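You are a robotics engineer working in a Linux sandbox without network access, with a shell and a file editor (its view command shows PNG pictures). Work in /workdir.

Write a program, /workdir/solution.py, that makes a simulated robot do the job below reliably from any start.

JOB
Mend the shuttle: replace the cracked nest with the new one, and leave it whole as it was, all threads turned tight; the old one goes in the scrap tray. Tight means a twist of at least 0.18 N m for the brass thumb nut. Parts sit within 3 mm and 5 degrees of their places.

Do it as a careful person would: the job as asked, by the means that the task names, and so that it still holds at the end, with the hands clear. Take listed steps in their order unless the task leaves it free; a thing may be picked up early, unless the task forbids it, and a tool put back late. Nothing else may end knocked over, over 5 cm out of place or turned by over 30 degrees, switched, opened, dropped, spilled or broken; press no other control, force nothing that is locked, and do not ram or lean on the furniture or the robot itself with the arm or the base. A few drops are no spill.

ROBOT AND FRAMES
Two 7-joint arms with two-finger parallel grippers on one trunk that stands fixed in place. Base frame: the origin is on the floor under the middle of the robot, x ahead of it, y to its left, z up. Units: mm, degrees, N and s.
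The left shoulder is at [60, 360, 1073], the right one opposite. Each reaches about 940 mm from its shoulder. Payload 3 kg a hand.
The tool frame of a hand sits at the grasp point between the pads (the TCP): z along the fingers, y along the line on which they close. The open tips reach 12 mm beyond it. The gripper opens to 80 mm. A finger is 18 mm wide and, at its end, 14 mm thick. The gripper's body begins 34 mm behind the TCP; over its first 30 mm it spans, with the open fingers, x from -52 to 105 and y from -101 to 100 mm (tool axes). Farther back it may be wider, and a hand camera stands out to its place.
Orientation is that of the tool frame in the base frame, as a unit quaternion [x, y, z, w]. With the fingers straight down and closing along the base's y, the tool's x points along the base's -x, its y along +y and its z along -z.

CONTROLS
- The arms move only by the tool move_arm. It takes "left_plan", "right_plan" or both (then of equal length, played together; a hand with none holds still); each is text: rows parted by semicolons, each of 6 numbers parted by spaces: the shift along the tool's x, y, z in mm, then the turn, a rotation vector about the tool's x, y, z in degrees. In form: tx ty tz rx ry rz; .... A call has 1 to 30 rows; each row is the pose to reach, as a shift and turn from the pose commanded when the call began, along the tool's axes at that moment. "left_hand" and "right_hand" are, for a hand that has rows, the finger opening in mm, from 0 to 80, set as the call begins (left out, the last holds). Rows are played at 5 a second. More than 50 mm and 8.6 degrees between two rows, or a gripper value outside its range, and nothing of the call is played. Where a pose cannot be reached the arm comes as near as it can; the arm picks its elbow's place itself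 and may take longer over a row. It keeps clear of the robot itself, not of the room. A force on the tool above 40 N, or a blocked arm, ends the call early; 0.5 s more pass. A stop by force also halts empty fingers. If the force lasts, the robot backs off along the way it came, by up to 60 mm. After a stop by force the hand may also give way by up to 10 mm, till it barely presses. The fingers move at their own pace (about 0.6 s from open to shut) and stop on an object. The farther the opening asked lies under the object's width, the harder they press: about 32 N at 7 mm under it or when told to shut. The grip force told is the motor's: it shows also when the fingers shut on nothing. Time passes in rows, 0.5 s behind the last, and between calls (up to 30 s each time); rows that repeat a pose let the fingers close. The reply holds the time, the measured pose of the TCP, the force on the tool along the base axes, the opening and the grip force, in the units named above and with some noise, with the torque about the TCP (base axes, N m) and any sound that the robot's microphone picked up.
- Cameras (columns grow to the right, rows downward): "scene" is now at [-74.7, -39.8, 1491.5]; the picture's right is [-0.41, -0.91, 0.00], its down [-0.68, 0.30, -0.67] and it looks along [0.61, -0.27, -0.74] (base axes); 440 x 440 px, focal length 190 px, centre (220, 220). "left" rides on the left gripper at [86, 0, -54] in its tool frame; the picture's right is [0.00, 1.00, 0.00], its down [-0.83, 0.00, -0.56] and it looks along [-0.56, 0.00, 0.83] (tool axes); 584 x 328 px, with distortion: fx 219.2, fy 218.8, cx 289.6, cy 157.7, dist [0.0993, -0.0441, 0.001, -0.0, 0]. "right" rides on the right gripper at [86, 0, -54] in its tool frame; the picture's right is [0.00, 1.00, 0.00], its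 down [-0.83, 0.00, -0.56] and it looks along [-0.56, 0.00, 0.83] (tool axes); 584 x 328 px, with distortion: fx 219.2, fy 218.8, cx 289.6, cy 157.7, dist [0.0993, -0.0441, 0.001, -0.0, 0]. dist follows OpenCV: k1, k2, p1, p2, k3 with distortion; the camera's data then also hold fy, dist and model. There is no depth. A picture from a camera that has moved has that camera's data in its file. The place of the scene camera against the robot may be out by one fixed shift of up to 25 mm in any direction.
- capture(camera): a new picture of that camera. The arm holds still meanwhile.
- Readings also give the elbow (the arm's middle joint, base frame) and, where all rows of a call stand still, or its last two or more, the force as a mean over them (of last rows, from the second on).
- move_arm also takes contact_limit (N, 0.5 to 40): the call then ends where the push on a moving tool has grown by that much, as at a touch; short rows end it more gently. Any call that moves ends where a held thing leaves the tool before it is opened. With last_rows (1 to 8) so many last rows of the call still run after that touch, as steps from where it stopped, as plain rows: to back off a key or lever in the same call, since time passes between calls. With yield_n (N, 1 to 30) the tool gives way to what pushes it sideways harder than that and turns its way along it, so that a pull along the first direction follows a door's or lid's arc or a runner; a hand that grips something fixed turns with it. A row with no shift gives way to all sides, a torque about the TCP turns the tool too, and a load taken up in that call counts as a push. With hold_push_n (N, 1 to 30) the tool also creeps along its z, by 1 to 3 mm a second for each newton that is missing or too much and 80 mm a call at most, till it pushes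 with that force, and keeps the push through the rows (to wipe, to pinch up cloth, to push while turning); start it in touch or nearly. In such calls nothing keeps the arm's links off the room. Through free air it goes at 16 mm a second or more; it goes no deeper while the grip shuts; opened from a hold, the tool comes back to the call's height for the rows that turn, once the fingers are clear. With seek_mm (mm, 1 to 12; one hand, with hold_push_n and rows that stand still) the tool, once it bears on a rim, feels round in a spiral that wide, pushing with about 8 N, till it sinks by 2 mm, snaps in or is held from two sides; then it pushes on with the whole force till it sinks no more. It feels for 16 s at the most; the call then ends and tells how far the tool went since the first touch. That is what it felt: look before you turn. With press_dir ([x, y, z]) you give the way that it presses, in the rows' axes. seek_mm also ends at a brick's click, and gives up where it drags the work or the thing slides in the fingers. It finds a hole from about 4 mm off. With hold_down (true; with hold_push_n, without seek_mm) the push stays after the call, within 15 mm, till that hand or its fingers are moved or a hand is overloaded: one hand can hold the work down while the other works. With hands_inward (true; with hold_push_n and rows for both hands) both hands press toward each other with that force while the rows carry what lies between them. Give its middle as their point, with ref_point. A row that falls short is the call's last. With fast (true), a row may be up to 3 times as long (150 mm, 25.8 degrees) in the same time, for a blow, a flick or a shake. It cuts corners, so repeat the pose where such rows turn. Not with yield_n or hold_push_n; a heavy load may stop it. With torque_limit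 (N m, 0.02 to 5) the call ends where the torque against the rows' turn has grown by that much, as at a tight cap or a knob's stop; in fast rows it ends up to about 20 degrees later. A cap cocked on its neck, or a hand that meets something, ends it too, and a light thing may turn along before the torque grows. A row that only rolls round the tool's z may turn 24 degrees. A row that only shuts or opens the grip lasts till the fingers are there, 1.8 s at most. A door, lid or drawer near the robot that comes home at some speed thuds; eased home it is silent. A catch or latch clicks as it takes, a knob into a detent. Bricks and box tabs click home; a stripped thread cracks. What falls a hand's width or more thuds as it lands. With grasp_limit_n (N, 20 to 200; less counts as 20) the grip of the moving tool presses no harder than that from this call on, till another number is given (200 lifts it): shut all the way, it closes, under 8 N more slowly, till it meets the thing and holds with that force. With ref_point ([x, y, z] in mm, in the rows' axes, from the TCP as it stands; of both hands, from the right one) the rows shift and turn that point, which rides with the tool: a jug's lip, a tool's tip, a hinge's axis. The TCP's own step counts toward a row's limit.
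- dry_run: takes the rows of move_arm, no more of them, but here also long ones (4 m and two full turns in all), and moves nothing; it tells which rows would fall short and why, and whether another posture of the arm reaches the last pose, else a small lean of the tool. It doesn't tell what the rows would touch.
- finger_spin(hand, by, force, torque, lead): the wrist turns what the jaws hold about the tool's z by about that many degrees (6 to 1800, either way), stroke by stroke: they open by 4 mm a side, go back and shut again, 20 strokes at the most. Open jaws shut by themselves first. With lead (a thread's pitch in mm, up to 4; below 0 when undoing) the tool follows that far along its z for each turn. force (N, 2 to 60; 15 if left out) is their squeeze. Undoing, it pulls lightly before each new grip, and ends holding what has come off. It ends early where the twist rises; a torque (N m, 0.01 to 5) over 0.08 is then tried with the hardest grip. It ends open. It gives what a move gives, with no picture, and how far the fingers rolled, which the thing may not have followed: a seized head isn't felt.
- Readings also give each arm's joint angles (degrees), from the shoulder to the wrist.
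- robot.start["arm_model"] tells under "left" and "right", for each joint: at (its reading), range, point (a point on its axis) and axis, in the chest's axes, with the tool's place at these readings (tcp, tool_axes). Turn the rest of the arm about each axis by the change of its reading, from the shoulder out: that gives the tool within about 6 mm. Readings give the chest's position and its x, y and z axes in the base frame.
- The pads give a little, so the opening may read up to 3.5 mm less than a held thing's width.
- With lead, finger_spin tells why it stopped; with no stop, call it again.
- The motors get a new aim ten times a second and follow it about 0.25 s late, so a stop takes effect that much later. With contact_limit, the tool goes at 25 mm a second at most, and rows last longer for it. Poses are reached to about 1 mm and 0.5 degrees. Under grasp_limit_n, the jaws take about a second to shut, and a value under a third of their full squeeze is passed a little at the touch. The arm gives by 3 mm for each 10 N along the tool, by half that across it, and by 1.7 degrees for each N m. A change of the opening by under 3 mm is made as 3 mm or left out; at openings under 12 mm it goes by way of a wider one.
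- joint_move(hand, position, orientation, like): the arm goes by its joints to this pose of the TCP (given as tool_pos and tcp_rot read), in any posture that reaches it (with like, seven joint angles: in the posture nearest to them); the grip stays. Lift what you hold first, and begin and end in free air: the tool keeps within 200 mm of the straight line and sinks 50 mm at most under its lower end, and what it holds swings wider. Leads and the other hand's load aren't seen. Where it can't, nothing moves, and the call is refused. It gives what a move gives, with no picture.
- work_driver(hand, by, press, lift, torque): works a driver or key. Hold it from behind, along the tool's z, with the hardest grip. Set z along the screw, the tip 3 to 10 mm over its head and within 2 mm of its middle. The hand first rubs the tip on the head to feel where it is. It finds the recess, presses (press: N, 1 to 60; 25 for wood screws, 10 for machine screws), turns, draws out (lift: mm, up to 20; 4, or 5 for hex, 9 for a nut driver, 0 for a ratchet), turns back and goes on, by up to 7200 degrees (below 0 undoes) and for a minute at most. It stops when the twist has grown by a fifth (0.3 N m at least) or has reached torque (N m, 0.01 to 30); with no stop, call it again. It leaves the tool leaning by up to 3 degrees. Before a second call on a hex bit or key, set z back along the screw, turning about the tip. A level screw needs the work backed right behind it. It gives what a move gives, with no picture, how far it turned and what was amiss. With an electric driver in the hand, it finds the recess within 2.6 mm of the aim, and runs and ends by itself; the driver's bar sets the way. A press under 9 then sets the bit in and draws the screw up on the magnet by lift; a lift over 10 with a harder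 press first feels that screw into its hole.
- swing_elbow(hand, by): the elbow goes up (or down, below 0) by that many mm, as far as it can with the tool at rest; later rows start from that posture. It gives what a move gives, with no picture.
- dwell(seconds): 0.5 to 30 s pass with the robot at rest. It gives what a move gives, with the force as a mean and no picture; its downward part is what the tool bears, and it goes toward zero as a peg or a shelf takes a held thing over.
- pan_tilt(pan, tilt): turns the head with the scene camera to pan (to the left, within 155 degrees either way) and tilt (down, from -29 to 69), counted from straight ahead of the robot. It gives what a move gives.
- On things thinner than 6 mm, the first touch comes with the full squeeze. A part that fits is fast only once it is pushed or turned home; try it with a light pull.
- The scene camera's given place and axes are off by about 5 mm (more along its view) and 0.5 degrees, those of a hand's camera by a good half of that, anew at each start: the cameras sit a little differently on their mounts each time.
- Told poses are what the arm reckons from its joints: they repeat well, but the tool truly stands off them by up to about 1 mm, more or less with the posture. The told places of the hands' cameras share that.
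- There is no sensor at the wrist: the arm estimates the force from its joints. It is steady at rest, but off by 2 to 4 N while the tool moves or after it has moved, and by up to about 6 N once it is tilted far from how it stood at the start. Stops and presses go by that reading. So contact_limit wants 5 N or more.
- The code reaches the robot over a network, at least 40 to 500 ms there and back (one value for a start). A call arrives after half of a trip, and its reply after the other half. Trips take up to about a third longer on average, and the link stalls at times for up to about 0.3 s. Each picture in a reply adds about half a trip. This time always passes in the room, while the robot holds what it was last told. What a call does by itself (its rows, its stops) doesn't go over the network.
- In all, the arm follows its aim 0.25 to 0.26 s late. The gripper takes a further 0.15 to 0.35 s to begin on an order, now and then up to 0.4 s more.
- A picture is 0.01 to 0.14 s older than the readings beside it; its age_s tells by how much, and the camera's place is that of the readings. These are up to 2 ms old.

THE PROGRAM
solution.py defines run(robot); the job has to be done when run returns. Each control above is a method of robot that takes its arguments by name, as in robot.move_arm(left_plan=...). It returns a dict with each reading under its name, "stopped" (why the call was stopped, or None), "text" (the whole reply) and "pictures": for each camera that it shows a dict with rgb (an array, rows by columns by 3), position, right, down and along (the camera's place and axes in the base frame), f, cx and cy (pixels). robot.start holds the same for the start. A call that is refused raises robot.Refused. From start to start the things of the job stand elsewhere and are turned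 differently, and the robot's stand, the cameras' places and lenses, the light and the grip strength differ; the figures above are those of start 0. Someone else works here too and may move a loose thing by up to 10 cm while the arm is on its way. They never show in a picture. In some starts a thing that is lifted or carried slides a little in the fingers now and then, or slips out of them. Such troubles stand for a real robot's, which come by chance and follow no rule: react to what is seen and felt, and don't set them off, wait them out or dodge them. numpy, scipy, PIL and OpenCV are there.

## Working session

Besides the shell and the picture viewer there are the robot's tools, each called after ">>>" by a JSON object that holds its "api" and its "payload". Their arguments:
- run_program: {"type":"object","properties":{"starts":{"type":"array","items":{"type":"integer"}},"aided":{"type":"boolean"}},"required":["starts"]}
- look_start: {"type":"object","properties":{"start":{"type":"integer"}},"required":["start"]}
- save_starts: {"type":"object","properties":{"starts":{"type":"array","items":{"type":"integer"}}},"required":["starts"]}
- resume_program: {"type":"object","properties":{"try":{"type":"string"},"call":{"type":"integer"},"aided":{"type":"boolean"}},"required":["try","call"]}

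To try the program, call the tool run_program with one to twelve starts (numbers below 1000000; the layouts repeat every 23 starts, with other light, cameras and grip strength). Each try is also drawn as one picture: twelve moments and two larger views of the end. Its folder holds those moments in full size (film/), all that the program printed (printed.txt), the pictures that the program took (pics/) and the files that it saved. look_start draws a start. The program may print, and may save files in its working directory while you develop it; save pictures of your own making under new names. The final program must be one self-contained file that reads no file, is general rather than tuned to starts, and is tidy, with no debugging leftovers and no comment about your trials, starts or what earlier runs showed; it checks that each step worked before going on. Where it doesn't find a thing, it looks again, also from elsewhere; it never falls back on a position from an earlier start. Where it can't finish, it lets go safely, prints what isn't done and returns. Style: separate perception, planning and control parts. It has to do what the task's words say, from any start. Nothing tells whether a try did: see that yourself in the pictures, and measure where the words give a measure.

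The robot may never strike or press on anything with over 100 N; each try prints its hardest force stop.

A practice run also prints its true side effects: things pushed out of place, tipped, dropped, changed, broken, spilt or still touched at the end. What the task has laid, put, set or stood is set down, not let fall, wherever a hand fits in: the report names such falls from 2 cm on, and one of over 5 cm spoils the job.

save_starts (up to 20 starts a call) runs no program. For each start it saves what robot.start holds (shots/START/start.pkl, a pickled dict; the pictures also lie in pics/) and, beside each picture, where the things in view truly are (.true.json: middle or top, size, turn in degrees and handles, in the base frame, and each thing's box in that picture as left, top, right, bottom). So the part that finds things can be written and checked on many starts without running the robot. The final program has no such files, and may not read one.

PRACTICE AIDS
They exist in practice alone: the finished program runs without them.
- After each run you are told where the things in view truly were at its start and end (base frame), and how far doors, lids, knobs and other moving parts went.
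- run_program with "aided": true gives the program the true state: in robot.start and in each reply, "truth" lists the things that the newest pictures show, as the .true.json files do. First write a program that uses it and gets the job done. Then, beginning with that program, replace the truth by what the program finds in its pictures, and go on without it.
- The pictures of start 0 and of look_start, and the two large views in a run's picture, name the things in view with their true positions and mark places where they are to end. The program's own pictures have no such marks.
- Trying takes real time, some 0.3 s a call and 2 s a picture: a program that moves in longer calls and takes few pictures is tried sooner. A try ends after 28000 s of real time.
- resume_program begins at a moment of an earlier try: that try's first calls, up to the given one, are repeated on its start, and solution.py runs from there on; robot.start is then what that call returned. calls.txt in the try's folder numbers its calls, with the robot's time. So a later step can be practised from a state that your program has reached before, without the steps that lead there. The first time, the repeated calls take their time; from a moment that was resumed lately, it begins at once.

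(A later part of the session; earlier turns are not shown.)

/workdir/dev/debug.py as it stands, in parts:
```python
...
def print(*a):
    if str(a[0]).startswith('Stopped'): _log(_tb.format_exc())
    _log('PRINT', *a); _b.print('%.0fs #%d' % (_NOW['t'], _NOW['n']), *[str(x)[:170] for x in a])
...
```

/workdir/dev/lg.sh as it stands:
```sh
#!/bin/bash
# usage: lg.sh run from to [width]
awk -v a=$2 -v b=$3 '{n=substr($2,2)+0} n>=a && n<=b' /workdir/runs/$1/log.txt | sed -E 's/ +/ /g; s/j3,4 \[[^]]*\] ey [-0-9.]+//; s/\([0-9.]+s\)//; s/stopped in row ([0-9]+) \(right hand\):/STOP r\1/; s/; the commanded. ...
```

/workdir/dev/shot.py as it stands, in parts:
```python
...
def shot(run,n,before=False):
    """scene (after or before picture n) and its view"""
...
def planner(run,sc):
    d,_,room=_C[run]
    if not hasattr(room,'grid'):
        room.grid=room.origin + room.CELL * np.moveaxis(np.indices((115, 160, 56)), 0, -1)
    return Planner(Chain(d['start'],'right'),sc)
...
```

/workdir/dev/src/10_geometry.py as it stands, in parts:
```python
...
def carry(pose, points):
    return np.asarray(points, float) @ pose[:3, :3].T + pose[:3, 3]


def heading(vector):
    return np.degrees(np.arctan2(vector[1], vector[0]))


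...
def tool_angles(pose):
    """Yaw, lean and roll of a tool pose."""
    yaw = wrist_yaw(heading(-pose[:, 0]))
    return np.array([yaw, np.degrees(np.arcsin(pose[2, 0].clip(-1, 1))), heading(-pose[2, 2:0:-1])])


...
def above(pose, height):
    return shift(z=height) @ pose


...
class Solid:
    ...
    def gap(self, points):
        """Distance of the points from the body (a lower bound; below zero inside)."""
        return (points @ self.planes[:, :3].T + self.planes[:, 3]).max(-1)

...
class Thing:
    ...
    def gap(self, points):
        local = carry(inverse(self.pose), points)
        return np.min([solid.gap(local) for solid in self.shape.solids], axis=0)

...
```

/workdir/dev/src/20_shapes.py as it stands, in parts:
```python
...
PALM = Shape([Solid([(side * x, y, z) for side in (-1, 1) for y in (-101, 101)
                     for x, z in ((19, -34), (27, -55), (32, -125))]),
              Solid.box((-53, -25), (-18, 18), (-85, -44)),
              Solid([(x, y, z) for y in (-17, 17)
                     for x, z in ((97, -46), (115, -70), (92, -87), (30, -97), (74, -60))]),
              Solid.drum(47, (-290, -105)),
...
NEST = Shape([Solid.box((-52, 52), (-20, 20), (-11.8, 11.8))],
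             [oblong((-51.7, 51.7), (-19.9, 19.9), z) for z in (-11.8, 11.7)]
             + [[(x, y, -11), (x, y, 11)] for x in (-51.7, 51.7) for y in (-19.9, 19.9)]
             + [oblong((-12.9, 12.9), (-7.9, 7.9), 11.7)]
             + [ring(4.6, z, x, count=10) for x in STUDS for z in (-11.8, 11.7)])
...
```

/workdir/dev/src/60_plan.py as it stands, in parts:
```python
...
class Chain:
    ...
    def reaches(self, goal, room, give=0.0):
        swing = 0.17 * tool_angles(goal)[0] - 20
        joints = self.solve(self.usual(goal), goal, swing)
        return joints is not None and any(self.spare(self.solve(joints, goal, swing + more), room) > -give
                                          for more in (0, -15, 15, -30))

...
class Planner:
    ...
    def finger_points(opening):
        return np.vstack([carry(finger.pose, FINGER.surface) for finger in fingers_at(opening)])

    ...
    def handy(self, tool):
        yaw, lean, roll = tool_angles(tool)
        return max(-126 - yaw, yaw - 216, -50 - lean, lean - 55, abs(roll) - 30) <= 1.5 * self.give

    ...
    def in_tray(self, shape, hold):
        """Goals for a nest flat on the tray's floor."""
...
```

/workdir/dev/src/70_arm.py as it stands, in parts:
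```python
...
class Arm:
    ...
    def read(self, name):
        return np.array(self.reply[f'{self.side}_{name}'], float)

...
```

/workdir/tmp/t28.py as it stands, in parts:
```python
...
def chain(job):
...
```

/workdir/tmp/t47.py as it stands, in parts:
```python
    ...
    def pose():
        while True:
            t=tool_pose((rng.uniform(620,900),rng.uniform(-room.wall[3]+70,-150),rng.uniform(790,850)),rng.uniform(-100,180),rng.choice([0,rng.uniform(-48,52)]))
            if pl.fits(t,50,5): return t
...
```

```bash
cd /workdir && dev/lg.sh 047_start1161 95 175 230
```

```text
 223.0 #95 m1 contact_limit=15 -> [ 769.8 -206.7 796.3] [119.9 -0.1 0.1] w 26.4 g 40.8 F [0.8, 1.2, -1.0] Tz 0.05  
 223.0 #96 . in_hand 0.91 [ 0.7 -0. 4.1] axis [ 0.3 0. -57.3] 
 223.0 #96 . observe shuttle 0.82 [ 770. -245.2 719.5] h89.9 t0.0, orange 0.92, brass 0.95  ERR new nest [-0. -1.7 -0.3] 
 223.0 #96 SET_ASIDE
 223.0 #96 SET_DOWN
 226.8 #97 m8 -> [ 638.8 -184.4 783.3] [90.2 0.2 0.2] w 26.4 g 41.5 F [0.7, 1.9, -0.2] Tz 0.07  
 226.8 #98 . in_hand 0.92 [ 0.3 -0.1 4.5] axis [ -0. 0. -57.3] 
 226.8 #98 . observe  ERR new nest [-0. -1.7 -0.3] 
 228.9 #99 m1 -> [ 638.5 -184.1 784.4] [90.2 0.1 -0.2] w 26.4 g 41.5 F [0.9, 1.8, -0.1] Tz 0.06  
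 232.7 #100 m16 contact_limit=6 -> [ 637.5 -185.1 736.2] [90.2 0.1 -0.2] w 26.4 g 40.8 F [1.1, 0.8, 0.5] Tz 0.12  STOP r7 the force on the tool changed by as much as was asked
 232.7 #100 . touch_down 0.2 
 234.1 #101 m1 hand=38.4 -> [ 637.5 -185.1 736.2] [90.2 0.1 -0.2] w 38.4 g 0.0 F [1.1, 0.8, 0.5] Tz 0.12  
 237.3 #102 m2 contact_limit=15 -> [ 637.6 -184.8 791.2] [90.2 0.1 -0.2] w 38.4 g 0.0 F [1.4, 0.8, -0.6] Tz 0.04  
 237.3 #103 . observe orange 0.97, brass 0.89  ERR new nest [-0. -1.7 -0.3] 
 237.3 #103 SCRAP old nest
 237.3 #103 PICK_UP old nest
 237.3 #103 . grasp old nest [ 770. -257.2 746.5] [89.9 -0. -0. ] off [-12. 0. 3.] op 57 
 240.4 #104 m5 hand=57.0 -> [ 770.1 -258.3 802.1] [89.9 -0.2 0.2] w 57.4 g 0.1 F [0.9, -0.1, 0.3] Tz 0.01  
 240.4 #105 . observe shuttle 0.86 [ 770.3 -245. 719.7] h90.0 t0.0, orange 0.95, brass 0.93, brass 0.95  ERR new nest [-0. -1.7 -0.3] 
 240.4 #105 . grasp old nest [ 770.3 -257. 746.7] [90. -0. -0.] off [-12. 0. 3.] op 57 
 243.0 #106 m1 hand=57.0 -> [ 770.1 -257.1 802.4] [89.9 -0.2 0.2] w 57.4 g 0.1 F [0.9, -0.3, 0.0] Tz 0.0  
 246.1 #107 m2 contact_limit=8 -> [ 770.1 -257. 746.5] [89.8 0.3 0. ] w 57.4 g 0.1 F [1.3, 0.4, 0.5] Tz 0.14  
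 246.1 #108 . observe shuttle 0.76 [ 770.4 -244.8 719.6] h90.0 t0.0, brass 0.92, brass 0.91  ERR new nest [-0. -1.7 -0.3] 
 248.7 #109 m2 hand=0.0 -> [ 770.2 -257.1 746.7] [89.8 0.2 0.1] w 39.8 g 41.2 F [0.8, 0.2, 0.8] Tz 0.13  
 251.8 #110 m2 contact_limit=15 -> [ 770. -257.5 801.9] [89.8 0.3 0. ] w 39.8 g 41.5 F [1.3, 0.4, -1.1] Tz 0.02  
 251.8 #111 . in_hand 0.87 [-12.6 0. 2.6] axis [ 0.7 -0. -57.3] 
 251.8 #111 . observe shuttle 0.87 [ 770.3 -245.1 719.5] h90.0 t0.0, brass 0.94, brass 0.94  ERR new nest [-0. -1.7 -0.3] 
 251.8 #111 SET_DOWN
 254.2 #112 m1 -> [ 769.4 -257.5 817.4] [89.8 0.3 0. ] w 39.8 g 41.1 F [0.7, 1.0, -1.4] Tz 0.08  
 259.1 #113 m19 -> [770.6 -18.7 786.6] [-24.7 0.8 -0.1] w 39.8 g 41.3 F [-0.2, 0.9, -1.5] Tz 0.04  
 259.1 #114 . in_hand 0.94 [-12.3 0. 2.9] axis [ 0.1 -0.1 -57.3] 
 259.1 #114 . observe orange 0.86  ERR new nest [-0. -1.7 -0.3] 
 259.1 #114 PRINT Trouble: the old nest cannot be set down as it is held
 259.1 #114 BACK_OFF
 262.8 #115 m7 contact_limit=12 -> [770.9 -18.6 802.1] [-24.6 0.8 -0.1] w 39.8 g 40.9 F [-0.2, 1.4, -1.2] Tz 0.12  
 262.8 #115 SCRAP old nest
 262.8 #115 SET_ASIDE
 262.8 #115 SET_DOWN
 264.2 #116 m1 -> [770.6 -18.9 807. ] [-24.6 0.8 -0.1] w 39.8 g 41.1 F [-0.2, 1.2, -0.9] Tz 0.2  
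 267.4 #117 m11 -> [627.3 -18.3 782.7] [-24.7 0.1 0.1] w 39.8 g 41.0 F [0.9, 1.0, -0.9] Tz 0.11  
 267.4 #118 . in_hand 0.92 [-12.5 -0.1 2.9] axis [ 0.4 -0.1 -57.3] 
 267.4 #118 . observe green 0.97, brass 0.87, brass 0.91  ERR new nest [ 0.8 -2. -0.3] 
 269.6 #119 m1 -> [626.6 -16.8 782.3] [-24.7 0.1 0.1] w 39.8 g 41.1 F [1.4, 0.4, -0.7] Tz 0.11  
 273.4 #120 m16 contact_limit=6 -> [626.8 -17.2 734.7] [-24.7 0.2 0. ] w 39.8 g 41.1 F [0.5, 0.8, 0.3] Tz 0.04  STOP r7 the force on the tool changed by as much as was asked
 273.4 #120 . touch_down 0.1 
 274.8 #121 m1 hand=51.8 -> [626.8 -17.2 734.7] [-24.7 0.2 0. ] w 51.8 g 0.0 F [0.5, 0.9, 0.2] Tz 0.03  
 277.9 #122 m2 contact_limit=15 -> [627.1 -17.9 790.2] [-24.7 0.2 0. ] w 51.8 g 0.1 F [1.1, 0.2, -0.3] Tz 0.11  
 277.9 #123 . observe orange 0.89, olive 0.94, green 0.96, brass 0.90, brass 0.92  ERR new nest [ 0.6 -2.2 -0.3] 
 277.9 #123 PICK_UP old nest
 277.9 #123 . grasp old nest [627.1 -17.4 734.7] [-24.6 -0. 0. ] off [-12. 0. 3.] op 57 
 280.4 #124 m2 hand=57.0 -> [627.2 -17.8 790.1] [-24.7 0.2 0. ] w 56.9 g 0.0 F [1.2, 0.2, -0.5] Tz 0.11  
 280.4 #125 . observe orange 0.91, olive 0.93, green 0.96, brass 0.89, brass 0.92  ERR new nest [ 0.7 -2.3 -0.3] 
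 280.4 #125 . grasp old nest [627.1 -17.4 734.7] [-24.6 -0. 0. ] off [-12. -0. 3.] op 57 
 282.8 #126 m1 hand=57.0 -> [627.6 -17.2 789.9] [-24.7 0.2 0. ] w 56.9 g 0.1 F [1.1, 0.1, -0.1] Tz 0.13  
 285.9 #127 m2 contact_limit=8 -> [627.6 -17.2 734.7] [-24.7 0.2 0. ] w 56.9 g 0.0 F [1.0, 0.7, 0.4] Tz 0.14  
 285.9 #128 . observe olive 0.91, brass 0.87  ERR new nest [ 0.7 -2.3 -0.3] 
 288.9 #129 m2 hand=0.0 -> [627.4 -17.2 734.7] [-24.3 0.2 0. ] w 39.8 g 40.7 F [1.2, 0.3, 0.1] Tz 0.12  
 292.0 #130 m2 contact_limit=15 -> [626.8 -17.6 789.8] [-24.3 0.2 0. ] w 39.8 g 41.2 F [0.2, 0.3, -0.5] Tz 0.04  
 292.0 #131 . in_hand 0.91 [-12. -0.1 2.6] axis [ 0.4 -0.1 -57.3] 
 292.0 #131 . observe green 0.96, brass 0.89, brass 0.92  ERR new nest [ 0.7 -2.3 -0.3] 
 292.0 #131 SET_DOWN
 294.2 #132 m1 -> [626.9 -17.2 805.6] [-24.3 0.2 0.2] w 39.8 g 40.7 F [0.6, 0.5, -1.2] Tz 0.05  
 297.3 #133 m10 -> [773.4 -19.9 786.2] [-25.3 0.2 0.1] w 39.8 g 41.1 F [1.0, 0.3, -0.3] Tz 0.19  
 297.3 #134 . in_hand 0.92 [-11.8 -0.1 2.7] axis [ 0.2 -0.1 -57.3] 
 297.3 #134 . observe orange 0.87  ERR new nest [ 0.7 -2.3 -0.3] 
 297.3 #134 PRINT Trouble: the old nest cannot be set down as it is held
 297.3 #134 BACK_OFF
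 301.1 #135 m7 contact_limit=12 -> [773.9 -19.8 799.9] [-25.3 0.2 0.1] w 39.8 g 41.0 F [0.3, 1.6, -1.6] Tz 0.06  
 301.1 #135 SET_ASIDE
 301.1 #135 SET_DOWN
 302.4 #136 m1 -> [773.5 -19.6 806.7] [-25.3 0.2 0.1] w 39.8 g 41.1 F [0.2, 0.3, -1.2] Tz 0.02  
 305.6 #137 m11 -> [627.1 -18.5 782.7] [-25.3 0.2 0.1] w 39.8 g 40.9 F [0.4, 1.0, -0.6] Tz 0.05  
 305.6 #138 . in_hand 0.92 [-12. -0.2 2.7] axis [ 0.4 -0.1 -57.3] 
 305.6 #138 . observe green 0.99, brass 0.89, brass 0.91  ERR new nest [ 1.1 -2.2 -0.3] 
 307.8 #139 m1 -> [627.7 -17.4 782.2] [-25.3 0.2 0.1] w 39.8 g 40.9 F [0.5, 0.8, -0.6] Tz 0.04  
 311.9 #140 m16 contact_limit=6 -> [627.8 -17.1 734.6] [-25.3 0.2 0.1] w 39.8 g 41.0 F [0.6, 1.3, 0.1] Tz 0.06  STOP r8 the force on the tool changed by as much as was asked
 311.9 #140 . touch_down 0.1 
 313.4 #141 m1 hand=51.8 -> [627.8 -17.1 734.6] [-25.3 0.2 0.1] w 51.8 g 0.1 F [0.5, 1.2, 0.9] Tz 0.06  
 316.5 #142 m2 contact_limit=15 -> [627.2 -17.8 789.2] [-25.3 0.6 0. ] w 51.8 g 0.0 F [1.4, 1.7, -0.5] Tz 0.09  
 316.5 #143 . observe orange 0.92, olive 0.94, green 0.97, brass 0.91, brass 0.93  ERR new nest [ 0.7 -2.3 -0.3] 
 316.5 #143 SCRAP old nest
 316.5 #143 PICK_UP old nest
 316.5 #143 . grasp old nest [627.3 -17.2 734.7] [-25.5 -0. -0. ] off [-12. 0. 3.] op 57 
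 319.5 #144 m2 hand=57.0 -> [627.1 -17.6 789.6] [-25.3 0.1 -0.1] w 56.9 g 0.1 F [1.3, 1.8, 0.2] Tz 0.11  
 319.5 #145 . observe orange 0.92, olive 0.93, green 0.97, brass 0.90, brass 0.92  ERR new nest [ 0.9 -2.4 -0.3] 
 319.5 #145 . grasp old nest [627.3 -17.1 734.7] [-25.5 -0. -0. ] off [-12. -0. 3.] op 57 
 321.9 #146 m1 hand=57.0 -> [627. -17.6 789.5] [-25.3 0.1 -0.1] w 56.9 g 0.1 F [1.2, 1.7, 0.3] Tz 0.11  
 325.0 #147 m2 contact_limit=8 -> [627.3 -16.9 734.4] [-25.8 0.2 0.1] w 56.9 g 0.1 F [1.8, 0.8, 1.3] Tz 0.09  
 325.0 #148 . observe olive 0.92, brass 0.91  ERR new nest [ 0.9 -2.4 -0.3] 
 327.9 #149 m2 hand=0.0 -> [627.3 -17. 734.6] [-25.8 0.1 0. ] w 39.8 g 41.3 F [2.0, 0.9, 1.2] Tz 0.07  
 331.1 #150 m2 contact_limit=15 -> [627.2 -17.3 789.9] [-25.8 0.1 0. ] w 39.8 g 41.0 F [0.5, 0.6, -0.8] Tz -0.1  
 331.1 #151 . in_hand 0.91 [-12.4 -0.1 2.7] axis [ 0.4 0. -57.3] 
 331.1 #151 . observe green 0.97, brass 0.90, brass 0.92  ERR new nest [ 1. -2.6 -0.3] 
 331.1 #151 SET_DOWN
 333.5 #152 m1 -> [627.1 -16.9 806.1] [-25.8 0.1 0. ] w 39.8 g 40.9 F [0.3, -0.1, -0.6] Tz -0.03  
 336.5 #153 m10 -> [773.3 -19.9 787.1] [-25.8 0.1 0. ] w 39.8 g 41.2 F [1.1, 0.0, -1.1] Tz 0.17  
 336.5 #154 . in_hand 0.93 [-12.3 0. 2.7] axis [ 0.2 -0.1 -57.3] 
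 336.5 #154 . observe orange 0.85  ERR new nest [ 1. -2.6 -0.3] 
 336.5 #154 PRINT Trouble: the old nest cannot be set down as it is held
 336.5 #154 BACK_OFF
 340.3 #155 m7 contact_limit=12 -> [773.4 -19.6 801.8] [-25.8 0.1 0. ] w 39.8 g 40.8 F [1.0, 1.0, -1.4] Tz 0.04  
 340.3 #155 SCRAP old nest
 340.3 #155 SET_ASIDE
 340.3 #155 SET_DOWN
 341.7 #156 m1 -> [773.3 -19.8 806.1] [-25.8 0.1 0. ] w 39.8 g 40.9 F [0.4, 0.7, -0.8] Tz 0.04  
 344.9 #157 m11 -> [626.7 -17.6 782.2] [-25.8 0.1 0. ] w 39.8 g 41.4 F [-0.1, 0.9, -1.0] Tz 0.07  
 344.9 #158 . in_hand 0.91 [-12.5 -0.1 2.7] axis [ 0.3 -0. -57.3] 
 344.9 #158 . observe green 0.99, brass 0.90, brass 0.90  ERR new nest [ 1. -2.1 -0.3] 
 347.3 #159 m1 -> [626.8 -17.6 782.3] [-25.8 0.1 0. ] w 39.8 g 40.8 F [0.0, 1.0, -1.0] Tz 0.07  
 351.4 #160 m16 contact_limit=6 -> [627.7 -17.2 734.4] [-25.8 0.1 -0.1] w 39.8 g 41.6 F [0.3, -0.3, 0.5] Tz 0.15  STOP r8 the force on the tool changed by as much as was asked
 351.4 #160 . touch_down -0.0 
 352.9 #161 m1 hand=51.8 -> [627.6 -17.5 734.7] [-25.8 0.4 -0. ] w 51.8 g 0.2 F [-0.3, -0.2, 0.1] Tz 0.08  
 356.1 #162 m2 contact_limit=15 -> [627.7 -17.7 789.4] [-25.8 0.4 -0. ] w 51.8 g 0.1 F [1.0, 0.3, 0.5] Tz 0.11  
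 356.1 #163 . observe orange 0.90, olive 0.93, green 0.97, brass 0.91, brass 0.92  ERR new nest [ 0.6 -2. -0.3] 
 356.1 #163 PICK_UP old nest
 356.1 #163 . grasp old nest [627.8 -17.8 734.7] [-25.6 -0. -0. ] off [-12. 0. 3.] op 57 
 359.2 #164 m2 hand=57.0 -> [627.7 -17.7 789.3] [-25.8 0.4 -0. ] w 56.9 g 0.0 F [1.0, 0.3, 0.6] Tz 0.1  
 359.2 #165 . observe orange 0.99, olive 0.93, green 0.98, brass 0.91, brass 0.91  ERR new nest [ 0.4 -1.9 -0.3] 
 359.2 #165 . grasp old nest [627.6 -17.9 734.7] [-25.6 -0. -0. ] off [-12. 0. 3.] op 57 
 361.3 #166 m1 hand=57.0 -> [627.6 -17.7 789.4] [-25.3 -0.1 -0.1] w 56.9 g 0.1 F [1.6, 0.6, 0.5] Tz 0.11  
 364.4 #167 m2 contact_limit=8 -> [626.9 -18.7 735. ] [-25.3 0. -0.1] w 56.9 g 0.1 F [-0.1, 1.3, 0.9] Tz 0.06  
 364.4 #168 . observe olive 0.93, brass 0.87  ERR new nest [ 0.4 -1.9 -0.3] ERR second nut [ 1.2 -1.4 -0.4] 
 367.4 #169 m2 hand=0.0 -> [627. -18.8 735.1] [-25.7 -0.1 -0.1] w 39.8 g 41.4 F [-0.4, 1.6, 1.0] Tz 0.08  
 370.6 #170 m2 contact_limit=15 -> [627. -18.7 790.1] [-25.7 -0.1 -0.1] w 39.8 g 40.5 F [0.6, 1.2, -0.6] Tz -0.02  
 370.6 #171 . in_hand 0.93 [-12.7 -0. 3.3] axis [ 0.2 0.1 -57.3] 
 370.6 #171 . observe green 0.97, brass 0.89, brass 0.92  ERR new nest [ 0.8 -2.4 -0.3] 
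 370.6 #171 SET_DOWN
 372.7 #172 m1 -> [626.9 -18.7 807.1] [-25.7 -0.1 -0.1] w 39.8 g 40.5 F [0.9, -0.1, -2.0] Tz 0.08  
 375.6 #173 m10 -> [772.1 -19.6 786.2] [-25.1 0.5 0.2] w 39.8 g 40.2 F [0.5, 0.5, -0.3] Tz 0.07  
 375.6 #174 . in_hand 0.92 [-12.6 0. 3.5] axis [ 0. -0. -57.3] 
 375.6 #174 . observe orange 0.90  ERR new nest [ 0.8 -2.4 -0.3] 
 378.0 #175 m1 -> [775.2 -19.9 787.2] [-25.1 -0. 0.1] w 39.8 g 40.9 F [1.1, -0.2, -0.3] Tz 0.13  
```

```bash
cd /workdir && cat dev/shot.py; dev/lg.sh 047_start1166 380 420 200 | grep -v '#[0-9]* m[0-9]' ; dev/lg.sh 047_start1161 305 322 260; dev/lg.sh 047_start1235 195 215 260 | grep -v '#[0-9]* m[0-9]'; grep -n "anywhere\|ERR tray" runs/047_start1071/log.txt | cut -c1-200 | head
```

```text
exec(open('/workdir/dev/load.py').read())
import json
def shots(run):
    d=pickle.load(open(f'/workdir/runs/{run}/shots.pkl','rb'))
    fs=sorted(glob.glob(f'/workdir/runs/{run}/pics/*_right.json'))
    room=Room.__new__(Room); room.__dict__=dict(d['room']); room.gaps=room.gaps.astype(np.float32)
    return d,fs,room
_C={}
def shot(run,n,before=False):
    """scene (after or before picture n) and its view"""
    if run not in _C: _C[run]=shots(run)
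    d,fs,room=_C[run]
    k=[s['n'] for s in d['shots']].index(n); s=d['shots'][k]; q=d['shots'][k-1] if before else s
    best=None
    eye=(s['tool']@CAMERA_SEAT)
    cands=[(np.linalg.norm(np.array(json.load(open(f))['position'])-eye[:3,3]),f) for f in fs]
    near=[f for e,f in cands if e<1.0]
    f=near[0] if len(near)==1 else fs[len(fs)-len(d['shots'])+k] if fs[len(fs)-len(d['shots'])+k] in near else min(cands)[1]
    j=json.load(open(f)); j['rgb']=cv2.imread(f[:-5]+'.png')[:,:,::-1]
    sc=Scene(); sc.camera.error,sc.camera.cast=s['error'],s['cast']; sc.room=room
    sc.shuttle=Thing(SHUTTLE,q['shuttle']); sc.parts={m:Thing(KINDS[m].shape,p) for m,p in q['parts'].items()}
    sc.mounted,sc.held,sc.hold,sc.missing=set(q['mounted']),q['held'],q['hold'],dict(q['missing'])
    return sc,View(j,s['tool'],s['opening'],sc.camera)
def planner(run,sc):
    d,_,room=_C[run]
    if not hasattr(room,'grid'):
        room.grid=room.origin + room.CELL * np.moveaxis(np.indices((115, 160, 56)), 0, -1)
    return Planner(Chain(d['start'],'right'),sc)
def show(run,ns,out='tmp/m0.png',cols=2,S=2,scale=.7):
    ims=[]
    for n in ns:
        sc,v=shot(run,n); th=list(sc.parts.values())+([Thing(KINDS[sc.held].shape,v.tool@sc.hold)] if sc.held else [])
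        ims.append(draw(v,th,S=S))
    mont(ims,out,cols=cols,scale=scale,rot=False)
 727.4 #381 . in_hand 0.71 [-0.4 -0.2 6.5] axis [56.8 0. -7.2] 
 727.4 #381 . observe orange 0.88, olive 0.91  ERR second nut [ 0.4 -0.3 -3.5] 
 727.4 #381 PRINT Trouble: the second nut cannot be set down as it is held
 727.4 #381 BACK_OFF
 730.7 #382 START_THREAD second nut
 730.7 #382 SET_ASIDE
 730.7 #382 SET_DOWN
 734.7 #384 . in_hand 0.78 [ 3. -0. 2.9] axis [ 55.8 0. -13.1] 
 734.7 #384 . observe orange 0.87, olive 0.90  ERR second nut [-1.3 0.3 1.4] 
 736.6 #386 . in_hand 0.77 [3.1 0. 2.7] axis [ 54.9 0. -16.4] 
 736.6 #386 . observe orange 0.87, olive 0.88  ERR second nut [-0.8 0.4 1.5] 
 741.3 #388 . touch_down 1.2 
 745.2 #391 . observe orange 0.86, olive 0.89, brass 0.91  
 745.2 #391 PICK_UP second nut
 745.2 #391 . grasp None 
 745.2 #391 . grasp second nut [ 639.2 -185.3 742.8] [ 0.4 -20. -0. ] off [3.1 0. 8.5] op 44 
 746.7 #393 . observe orange 0.84, olive 0.92, brass 0.91  
 746.7 #393 . grasp None 
 746.7 #393 . grasp second nut [ 639.4 -185.2 742.8] [ -0.1 -20. -0. ] off [3.1 0. 8.5] op 44 
 750.8 #396 . anywhere brass 0.63 [ 637.2 -184.7 733.8] h-131.9 t90.0 
 750.8 #396 . observe orange 0.98, brass 0.78  
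 756.0 #399 . in_hand 0.88 [ 3.1 -0.1 9.1] axis [ 53.7 -0. -19.9] 
 756.0 #399 . observe orange 0.85, olive 0.92  
 756.0 #399 SET_ASIDE
 756.0 #399 SET_DOWN
 762.9 #402 . in_hand 0.74 [ 2.7 -0. 9.6] axis [ 53.4 -0. -20.9] 
 762.9 #402 . observe orange 0.94, olive 0.93  
 768.1 #404 . touch_down 0.1 
 772.2 #407 . observe orange 0.93, olive 0.92, brass 0.93  
 772.2 #407 PICK_UP second nut
 772.2 #407 . grasp second nut [ 637.6 -190.5 735. ] [-90. -0. -0.] off [0. 0. 3.] op 44 
 775.0 #409 . observe brass 0.92  
 775.0 #409 . grasp second nut [ 637.7 -190.4 735. ] [-90. -0. -0.] off [0. 0. 3.] op 44 
 779.0 #412 . observe brass 0.93  
 784.0 #415 . in_hand 0.91 [-0.4 -0.1 3.2] axis [ -0.8 0. -57.3] 
 784.0 #415 . observe  
 791.7 #418 . in_hand 0.91 [ 0.5 -0.1 2.5] axis [ -0.1 0. -57.3] 
 791.7 #418 . observe shuttle 0.67 [ 770. -244.8 720.2] h90.1 t0.0  
 655.9 #305 m10 torque_limit=0.3 -> [ 770.3 -207.2 772.9] [-100.1 -0.1 0.1] w 26.5 g 40.6 F [-3.0, -1.1, 0.8] Tz 0.1  
 659.2 #306 m11 hand=39.0 -> [ 770.4 -205.4 772.4] [120.4 0. -0. ] w 38.5 g 0.1 F [1.0, 1.3, 0.4] Tz 0.23  
 661.0 #307 m2 hand=0.0 -> [ 770.2 -207.2 772.6] [119.9 -0.2 0. ] w 26.6 g 40.8 F [0.4, 0.8, 0.7] Tz 0.26  
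 663.9 #308 m10 torque_limit=0.3 -> [ 770.2 -207.1 771.8] [-100.1 0.3 0. ] w 26.6 g 40.5 F [-0.4, 1.3, 0.7] Tz -0.1  
 667.2 #309 m11 hand=39.0 -> [ 769.7 -206.5 772.1] [120.5 -0. -0.2] w 38.6 g 0.1 F [0.4, 1.1, 0.3] Tz 0.07  
 669.0 #310 m2 hand=0.0 -> [ 770.4 -207.3 772.1] [120. -0.1 -0.2] w 26.6 g 41.0 F [-1.5, 0.5, 0.2] Tz 0.06  
 672.3 #311 m10 torque_limit=0.3 -> [ 770.2 -207. 771.4] [-100.6 0. -0. ] w 26.6 g 41.0 F [0.5, 1.6, -0.5] Tz 0.08  
 675.9 #312 m11 hand=39.0 -> [ 770.6 -207.3 771. ] [120.1 0.1 0.1] w 38.6 g 0.0 F [-1.0, 1.2, -0.2] Tz 0.13  
 677.5 #313 m2 hand=0.0 -> [ 770.2 -207.1 772.2] [119.9 0.2 -0.1] w 26.5 g 41.2 F [-2.9, 0.3, 1.2] Tz 0.14  
 680.0 #314 m10 torque_limit=0.3 -> [ 770.3 -207.2 771. ] [-37.4 0.1 -0.1] w 27.2 g 41.5 F [1.7, 3.4, 0.0] Tz 0.28  STOP r9 the torque grew by the amount asked
 680.0 #314 NIP_UP second nut -100 120
 682.4 #315 m5 hand=39.0 -> [ 770. -206.9 770.9] [67.6 0. 0.3] w 38.6 g 0.0 F [0.5, 1.7, 0.5] Tz 0.1  
 682.4 #315 PRINT Trouble: the arm fell short of its aim
 682.4 #315 BACK_OFF
 684.4 #316 m1 contact_limit=15 -> [ 770.2 -207.2 800.6] [67.3 -0. 0.2] w 38.6 g 0.0 F [0.0, 1.0, -1.6] Tz -0.08  
 684.4 #316 TIGHTEN second nut
 687.0 #317 m8 hand=44.0 -> [ 770.7 -206.7 811.8] [120.1 -0.1 -0.1] w 43.6 g 0.1 F [-0.2, 1.0, 0.5] Tz 0.05  
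 687.0 #318 . observe shuttle 0.78 [ 770.3 -244.9 719.9] h89.9 t0.0, orange 0.90 
 687.0 #318 . gauge second nut 0.3 
 689.0 #319 m1 -> [ 770.7 -206.6 811.8] [120. -0.1 -0.1] w 43.6 g 0.0 F [-0.2, 0.9, 0.4] Tz 0.05  
 690.1 #320 m1 -> [ 770.3 -207.9 810.4] [120. -0.1 -0.1] w 43.6 g 0.1 F [-0.1, 1.2, 0.5] Tz 0.08  
 691.2 #321 m1 -> [ 770.5 -206.9 811.5] [120. -0.1 -0.1] w 43.6 g 0.0 F [-0.2, 0.7, 0.4] Tz 0.08  
 693.8 #322 m1 contact_limit=8 -> [ 770.2 -206.5 771.3] [120. -0.1 -0.1] w 43.6 g 0.1 F [0.2, 1.4, 0.1] Tz 0.14  
 423.7 #201 . observe shuttle 0.81 [ 770.3 -244.5 719.7] h89.9 t0.0, orange 0.90, olive 0.95, brass 0.95  ERR old nest [ 0.1 2.1 -0.2] 
 423.7 #201 . gauge first nut -0.1 
 423.7 #201 START_THREAD second nut
 423.7 #201 PICK_UP second nut
 423.7 #201 . grasp second nut [ 638. -184.1 734.7] [60. -0. 0.] off [0. 0. 3.] op 44 
 426.5 #203 . anywhere brass 0.75 [ 621.5 -247.7 731.7] h-60.0 t0.0 
 426.5 #203 . observe olive 0.96, brass 0.00  ERR old nest [ 0.8 1.5 -0.2] 
 426.5 #203 PRINT Trouble: the second nut is not where it was
 426.5 #203 BACK_OFF
 429.1 #204 HUNT second nut
 432.7 #207 . anywhere brass 0.94 [ 621.2 -248.1 731.7] h-124.0 t0.0 
 432.7 #207 . observe orange 0.84, olive 0.96  
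 432.7 #207 START_THREAD second nut
 432.7 #207 PICK_UP second nut
 432.7 #207 . grasp second nut [ 621.2 -248.1 734.7] [ 0. -0. -0.] off [0. 0. 3.] op 44 
 435.7 #209 . anywhere olive 0.46 [722.7 -10.7 735.8] h165.1 t180.0 
 435.7 #209 . observe orange 0.95, olive 0.75, brass 0.90  ERR old nest [ 1.1 1.4 -0.2] 
 435.7 #209 . grasp second nut [ 621.1 -248. 734.7] [ 0. -0. -0.] off [0. 0. 3.] op 44 
 441.0 #212 . observe brass 0.90  ERR old nest [ 1.1 1.4 -0.2] 
 446.6 #215 . in_hand 0.91 [ 0.9 -0.1 2.7] axis [ 0.4 0. -57.3] 
 446.6 #215 . anywhere olive 0.40 [710.7 -34.9 744. ] h29.6 t90.0 
 446.6 #215 . observe orange 0.97, olive 0.76  ERR old nest [ 1.3 1.6 -0.2] 
8:  12.8 #11    . anywhere orange 0.96 [654.  -38.  720.3] h-176.1 t0.0 (0.5s)
9:  12.8 #11    . anywhere green 0.97 [ 690.6 -343.1  732.1] h-8.9 t0.0 (1.2s)
10:  12.8 #11    . set_up green 0.89, orange 0.96, green 0.92, green 0.93, orange 0.99 ERR tray [-2.2  1.4  0.3] [ 769.5 -244.7  720.3] h90.0 t0.0 {'old nest': '[ 769.5 -244.7  744.3] h90.0 t0.0', 'fi
15:  25.8 #15    . observe shuttle 0.76 [ 769.4 -244.9  720.4] h90.1 t0.0, green 0.92 ERR tray [-2.2  1.4  0.3] (0.1s)
55: 104.2 #53    . observe shuttle 0.86 [ 769.5 -244.6  720.3] h90.0 t0.0, green 0.93 ERR tray [-2.2  1.4  0.3] (0.4s)
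61: 108.6 #56    . observe orange 0.99, green 0.93 ERR tray [-2.3  1.   0.3] (0.6s)
67: 118.1 #61    . observe orange 0.99, green 0.94, brass 0.93 ERR tray [-2.4  1.1  0.3] (0.1s)
71: 127.4 #64    . observe shuttle 0.80 [ 769.7 -244.6  720.4] h90.2 t0.0, green 0.95, brass 0.97 ERR tray [-2.4  1.1  0.3] (0.1s)
109: 201.6 #100    . observe shuttle 0.81 [ 770.  -244.6  720. ] h90.0 t0.0, orange 0.98, green 0.90, brass 0.97 ERR tray [-2.6  1.1  0.3] (0.5s)
120: 214.0 #107    . observe orange 0.91, brass 0.87, brass 0.91 ERR tray [-1.8  1.8  0.3] (0.2s)
```

```bash
cd /workdir && awk '{n=substr($2,2)+0} n>=108 && n<=126' runs/047_start1071/log.txt | sed -E 's/ +/ /g; s/j3,4 \[[^]]*\] ey [-0-9.]+//' | cut -c1-220; cat > tmp/t63.py <<'EOF'
exec(open('/workdir/dev/shot.py').read())
run='047_start1161'
for n in (111,114,131,134,171,174):
    sc,v=shot(run,n); pl=planner(run,sc)
    print(n,'tray',sc.parts['tray'].pose[:3,3],heading(sc.parts['tray'].pose[:,0]),'hold',sc.hold[:3,3])
    for tool in pl.in_tray(NEST,sc.hold):
        t=above(tool,4)
        if not pl.handy(t): continue
        pts=carry(t,PALM.surface); f=carry(t,pl.finger_points(52))
        print('   ',t[:3,3],tool_angles(t),'room palm %.1f fingers %.1f things palm %.1f fingers %.1f'%(sc.room.gap(pts).min(),sc.room.gap(f).min(),pl.gap(pts,'old nest'),pl.gap(f,'old nest')),pl.chain.reaches(t,sc.room,8))
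EOF
python tmp/t63.py
```

```text
 217.1 #108 move_ plan=9 hand=57.0 -> [ 769.6 -244.3 801.5] [90. -0.2 0.1] w 57.4 g 0.0 F [-0.7, -1.2, 2.5] Tz -0.03  
 217.1 #109 . observe shuttle 0.86 [ 770.2 -244.3 720. ] h90.1 t0.0, orange 0.92, brass 0.88, brass 0.97 ERR tray [-2.2 1.1 0.3] (0.2s)
 217.1 #109 . grasp old nest [ 770.2 -244.3 747. ] [90.1 -0. -0. ] off [0. 0. 3.] op 57 (0.1s)
 218.4 #110 move_ plan=1 hand=57.0 -> [ 770.2 -244.1 801.5] [90.1 -0.2 0.2] w 57.4 g 0.0 F [-1.0, -0.4, 2.9] Tz -0.01  
 221.3 #111 move_ plan=2 contact_limit=8 -> [ 770.4 -244.7 747.4] [90.1 0.1 -0.2] w 57.4 g 0.1 F [-0.6, -0.8, 2.7] Tz -0.1  
 221.3 #112 . observe shuttle 0.77 [ 770.1 -244.6 719.7] h90.0 t0.0, brass 0.93, brass 0.94 ERR tray [-2.2 1.1 0.3] (0.2s)
 223.2 #113 move_ plan=2 hand=0.0 -> [ 770.4 -244.8 746.9] [90.1 0.1 -0.2] w 39.8 g 43.4 F [-0.7, -0.7, 2.6] Tz -0.1  
 226.0 #114 move_ plan=2 contact_limit=15 -> [ 769.8 -244.8 801.6] [90.1 0.1 -0.2] w 39.8 g 42.6 F [0.1, -1.2, 0.9] Tz -0.01  
 226.0 #115 . in_hand 0.94 [ 0.1 -0. 3.3] axis [ 0.4 0.1 -57.3] (0.3s)
 226.0 #115 . observe shuttle 0.90 [ 770.1 -244.3 719.8] h90.0 t0.0, orange 0.90, brass 0.88, brass 0.97 ERR tray [-3. 6.2 0.3] (0.4s)
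 226.0 #115 SET_DOWN
 227.7 #116 move_ plan=1 -> [ 770.3 -244.6 820.7] [90.1 0.1 -0.2] w 39.8 g 43.3 F [-0.6, 0.0, 0.2] Tz 0.12  
 231.6 #117 move_ plan=16 -> [652.1 -31.7 787.4] [ 3.7 0.3 -0.2] w 39.8 g 42.9 F [1.3, -0.8, 0.8] Tz 0.06  
 231.6 #118 . in_hand 0.96 [ 0.2 -0. 3.3] axis [ 0.5 0.1 -57.3] (0.2s)
 231.6 #118 . anywhere orange 0.00 None (0.5s)
 231.6 #118 . observe orange 0.56, brass 0.95 ERR tray [-3. 6.2 0.3] (0.8s)
 233.6 #119 move_ plan=1 -> [652.1 -31.7 787.7] [ 3.2 0.3 -0.2] w 39.8 g 42.8 F [1.0, -0.7, 0.4] Tz 0.14  
 237.4 #120 move_ plan=16 contact_limit=6 -> [652.7 -32.1 739.1] [ 3.2 0.2 -0.2] w 39.8 g 43.2 F [0.3, -1.0, 2.2] Tz -0.07  stopped in row 8 (right hand): the force on the tool changed by as much as was asked; the comman
 237.4 #120 . touch_down -0.3 (0.0s)
 238.4 #121 move_ plan=1 hand=51.8 -> [651.6 -31.8 739. ] [ 3.2 0.7 -0.2] w 51.8 g 0.1 F [0.1, -0.8, 2.2] Tz -0.07  
 241.2 #122 move_ plan=2 contact_limit=15 -> [651.4 -31.7 793.6] [ 3.2 0.6 -0.4] w 51.8 g 0.1 F [-0.5, -1.5, 1.4] Tz 0.08  
 241.2 #123 . observe orange 0.93, olive 0.94, brass 0.93 ERR tray [-2.3 -0.4 0.3] (0.2s)
 241.2 #123 FIT new nest
 241.2 #123 PICK_UP new nest
 241.2 #123 . grasp new nest [ 691.3 -343.4 735.1] [-8.8 -0. 0. ] off [0. 0. 3.] op 57 (0.0s)
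 244.0 #124 move_ plan=8 hand=57.0 -> [ 691.3 -343.7 791.1] [-8.9 0.4 0.5] w 56.6 g 0.1 F [1.1, -1.0, 1.9] Tz 0.03  
 244.0 #125 . observe green 0.92, brass 0.81 ERR tray [-2.3 -0.4 0.3] (0.1s)
 244.0 #125 . grasp new nest [ 690.8 -343.1 735.1] [-8.8 -0. 0. ] off [0. 0. 3.] op 57 (0.1s)
 245.3 #126 move_ plan=1 hand=57.0 -> [ 691.1 -342.9 791.4] [-8.7 -0.1 -0. ] w 56.6 g 0.1 F [0.7, -1.2, 1.6] Tz 0.09  
111 tray [793.63 -29.33 719.87] -24.284539033721945 hold [-12.59   0.01   2.59]
    [782.19 -24.14 742.4 ] [-24.44   0.67   0.04] room palm 68.7 fingers 108.6 things palm 15.0 fingers 3.2 False
    [770.34 -18.8  742.4 ] [-24.44   0.67   0.04] room palm 75.8 fingers 114.3 things palm 16.5 fingers 3.2 True
    [794.04 -29.49 742.4 ] [-24.44   0.67   0.04] room palm 63.2 fingers 103.5 things palm 9.6 fingers 3.2 False
    [781.24 -27.28 742.4 ] [-9.44  0.67  0.04] room palm 84.0 fingers 114.3 things palm 9.6 fingers 1.8 False
    [783.92 -21.36 742.4 ] [-39.44   0.67   0.04] room palm 64.0 fingers 103.5 things palm 16.5 fingers 1.8 False
    [805.06 -34.52 742.4 ] [155.56   0.67   0.04] room palm 56.9 fingers 98.6 things palm 5.9 fingers 3.2 False
    [793.21 -29.18 742.4 ] [155.56   0.67   0.04] room palm 63.2 fingers 103.5 things palm 11.3 fingers 3.2 False
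    [816.91 -39.87 742.4 ] [155.56   0.67   0.04] room palm 53.1 fingers 94.6 things palm 0.6 fingers 3.2 False
    [806.01 -31.39 742.4 ] [170.56   0.67   0.04] room palm 66.5 fingers 100.0 things palm 6.0 fingers 1.8 False
    [803.33 -37.31 742.4 ] [140.56   0.67   0.04] room palm 58.6 fingers 98.6 things palm 13.0 fingers 1.8 False
114 tray [798.12 -30.66 719.87] -24.998453692550612 hold [-12.3    0.01   2.89]
    [786.98 -25.44 742.59] [-25.1    0.13   0.13] room palm 67.2 fingers 104.3 things palm 14.1 fingers 3.2 False
    [775.2  -19.95 742.59] [-25.1    0.13   0.13] room palm 73.1 fingers 109.6 things palm 16.6 fingers 3.2 False
    [798.77 -30.94 742.59] [-25.1    0.13   0.13] room palm 58.6 fingers 98.9 things palm 8.6 fingers 3.2 False
    [786.02 -28.5  742.59] [-10.1    0.13   0.13] room palm 80.8 fingers 113.1 things palm 8.5 fingers 1.9 False
    [788.71 -22.74 742.59] [-40.1    0.13   0.13] room palm 60.0 fingers 100.5 things palm 16.6 fingers 1.8 False
    [809.26 -35.87 742.59] [154.9    0.13   0.13] room palm 53.1 fingers 94.6 things palm 4.7 fingers 3.2 False
    [797.48 -30.37 742.59] [154.9    0.13   0.13] room palm 58.6 fingers 98.9 things palm 10.2 fingers 3.2 False
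    [821.04 -41.36 742.59] [154.9    0.13   0.13] room palm 53.1 fingers 91.9 things palm -0.8 fingers 3.2 False
    [810.23 -32.81 742.59] [169.9    0.13   0.13] room palm 64.5 fingers 95.3 things palm 4.5 fingers 1.9 False
    [807.53 -38.57 742.59] [139.9    0.13   0.13] room palm 61.1 fingers 98.9 things palm 12.0 fingers 1.8 False
131 tray [795.63 -31.19 719.87] -25.723554862423835 hold [-11.97  -0.14   2.62]
    [784.9  -25.93 742.38] [-25.43   0.44   0.06] room palm 67.2 fingers 104.3 things palm 13.7 fingers 3.1 False
    [773.19 -20.29 742.38] [-25.43   0.44   0.06] room palm 73.1 fingers 113.1 things palm 16.5 fingers 3.1 True
    [796.61 -31.57 742.38] [-25.43   0.44   0.06] room palm 61.1 fingers 98.9 things palm 8.0 fingers 3.1 False
    [783.91 -28.89 742.38] [-10.43   0.44   0.06] room palm 84.4 fingers 113.1 things palm 8.0 fingers 2.1 False
    [786.63 -23.33 742.38] [-40.43   0.44   0.06] room palm 60.0 fingers 102.8 things palm 16.5 fingers 1.8 False
    [806.36 -36.44 742.38] [154.57   0.44   0.06] room palm 56.9 fingers 98.6 things palm 4.4 fingers 3.1 False
    [794.65 -30.8  742.38] [154.57   0.44   0.06] room palm 63.2 fingers 103.5 things palm 10.0 fingers 3.1 False
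    [818.08 -42.09 742.38] [154.57   0.44   0.06] room palm 53.1 fingers 95.3 things palm -1.1 fingers 3.1 False
    [807.36 -33.49 742.38] [169.57   0.44   0.06] room palm 68.7 fingers 98.9 things palm 3.8 fingers 2.1 False
    [804.64 -39.04 742.38] [139.57   0.44   0.06] room palm 63.2 fingers 100.0 things palm 12.0 fingers 1.8 False
134 tray [798.11 -30.65 719.87] -24.988483727189614 hold [-11.82  -0.1    2.72]
    [787.42 -25.62 742.44] [-24.69   0.23   0.11] room palm 64.5 fingers 104.3 things palm 13.8 fingers 3.1 False
    [775.63 -20.13 742.44] [-24.69   0.23   0.11] room palm 73.1 fingers 109.6 things palm 16.5 fingers 3.1 False
    [799.2  -31.11 742.44] [-24.69   0.23   0.11] room palm 58.6 fingers 98.9 things palm 8.3 fingers 3.1 False
    [786.48 -28.56 742.44] [-9.69  0.23  0.11] room palm 80.8 fingers 113.1 things palm 8.4 fingers 2.1 False
    [789.08 -23.03 742.44] [-39.69   0.23   0.11] room palm 60.0 fingers 100.5 things palm 16.5 fingers 1.8 False
    [808.8  -35.68 742.44] [155.31   0.23   0.11] room palm 56.9 fingers 94.6 things palm 4.7 fingers 3.1 False
    [797.02 -30.18 742.44] [155.31   0.23   0.11] room palm 63.2 fingers 98.9 things palm 10.2 fingers 3.1 False
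    [820.58 -41.17 742.44] [155.31   0.23   0.11] room palm 53.1 fingers 91.9 things palm -0.8 fingers 3.1 False
    [809.74 -32.74 742.44] [170.31   0.23   0.11] room palm 64.5 fingers 95.3 things palm 4.6 fingers 2.1 False
    [807.13 -38.27 742.44] [140.31   0.23   0.11] room palm 63.2 fingers 100.0 things palm 12.0 fingers 1.8 False
171 tray [795.35 -30.84 719.87] -24.88512356751678 hold [-12.74  -0.02   3.34]
    [783.84 -25.42 743.06] [-25.15   0.25  -0.07] room palm 74.8 fingers 106.1 things palm 14.0 fingers 3.5 False
    [772.05 -19.95 743.06] [-25.15   0.25  -0.07] room palm 78.0 fingers 111.2 things palm 17.1 fingers 3.5 True
    [795.63 -30.89 743.06] [-25.15   0.25  -0.07] room palm 66.5 fingers 100.5 things palm 8.5 fingers 3.5 False
    [782.83 -28.59 743.06] [-10.15   0.25  -0.07] room palm 84.4 fingers 117.7 things palm 8.2 fingers 1.8 False
    [785.64 -22.63 743.06] [-40.15   0.25  -0.07] room palm 63.5 fingers 103.5 things palm 17.1 fingers 1.8 False
    [806.87 -36.26 743.06] [154.85   0.25  -0.07] room palm 60.5 fingers 100.1 things palm 4.4 fingers 3.5 False
    [795.07 -30.79 743.06] [154.85   0.25  -0.07] room palm 66.5 fingers 104.9 things palm 9.9 fingers 3.5 False
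    [818.66 -41.73 743.06] [154.85   0.25  -0.07] room palm 56.9 fingers 96.2 things palm -0.3 fingers 3.5 False
    [807.88 -33.09 743.06] [169.85   0.25  -0.07] room palm 72.2 fingers 96.9 things palm 4.3 fingers 1.8 False
    [805.07 -39.05 743.06] [139.85   0.25  -0.07] room palm 63.5 fingers 100.1 things palm 11.7 fingers 1.8 False
174 tray [798.15 -30.88 719.87] -25.02483918281603 hold [-12.56   0.03   3.45]
    [786.78 -25.54 743.13] [-25.26   0.01   0.05] room palm 70.8 fingers 106.1 things palm 14.1 fingers 3.6 False
    [775.   -20.04 743.13] [-25.26   0.01   0.05] room palm 76.5 fingers 111.2 things palm 17.2 fingers 3.6 True
    [798.56 -31.04 743.13] [-25.26   0.01   0.05] room palm 62.2 fingers 100.5 things palm 8.6 fingers 3.6 False
    [785.78 -28.66 743.13] [-10.26   0.01   0.05] room palm 83.8 fingers 113.1 things palm 8.3 fingers 1.8 False
    [788.55 -22.78 743.13] [-40.26   0.01   0.05] room palm 63.5 fingers 100.5 things palm 17.2 fingers 1.8 False
    [809.52 -36.22 743.13] [154.74   0.01   0.05] room palm 56.9 fingers 96.2 things palm 4.4 fingers 3.6 False
    [797.74 -30.72 743.13] [154.74   0.01   0.05] room palm 62.2 fingers 100.5 things palm 9.9 fingers 3.6 False
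    [821.29 -41.72 743.13] [154.74   0.01   0.05] room palm 54.3 fingers 93.5 things palm -0.5 fingers 3.6 False
    [810.51 -33.09 743.13] [169.74   0.01   0.05] room palm 68.2 fingers 96.9 things palm 4.2 fingers 1.8 False
    [807.75 -38.98 743.13] [139.74   0.01   0.05] room palm 63.5 fingers 100.1 things palm 11.8 fingers 1.8 False
```

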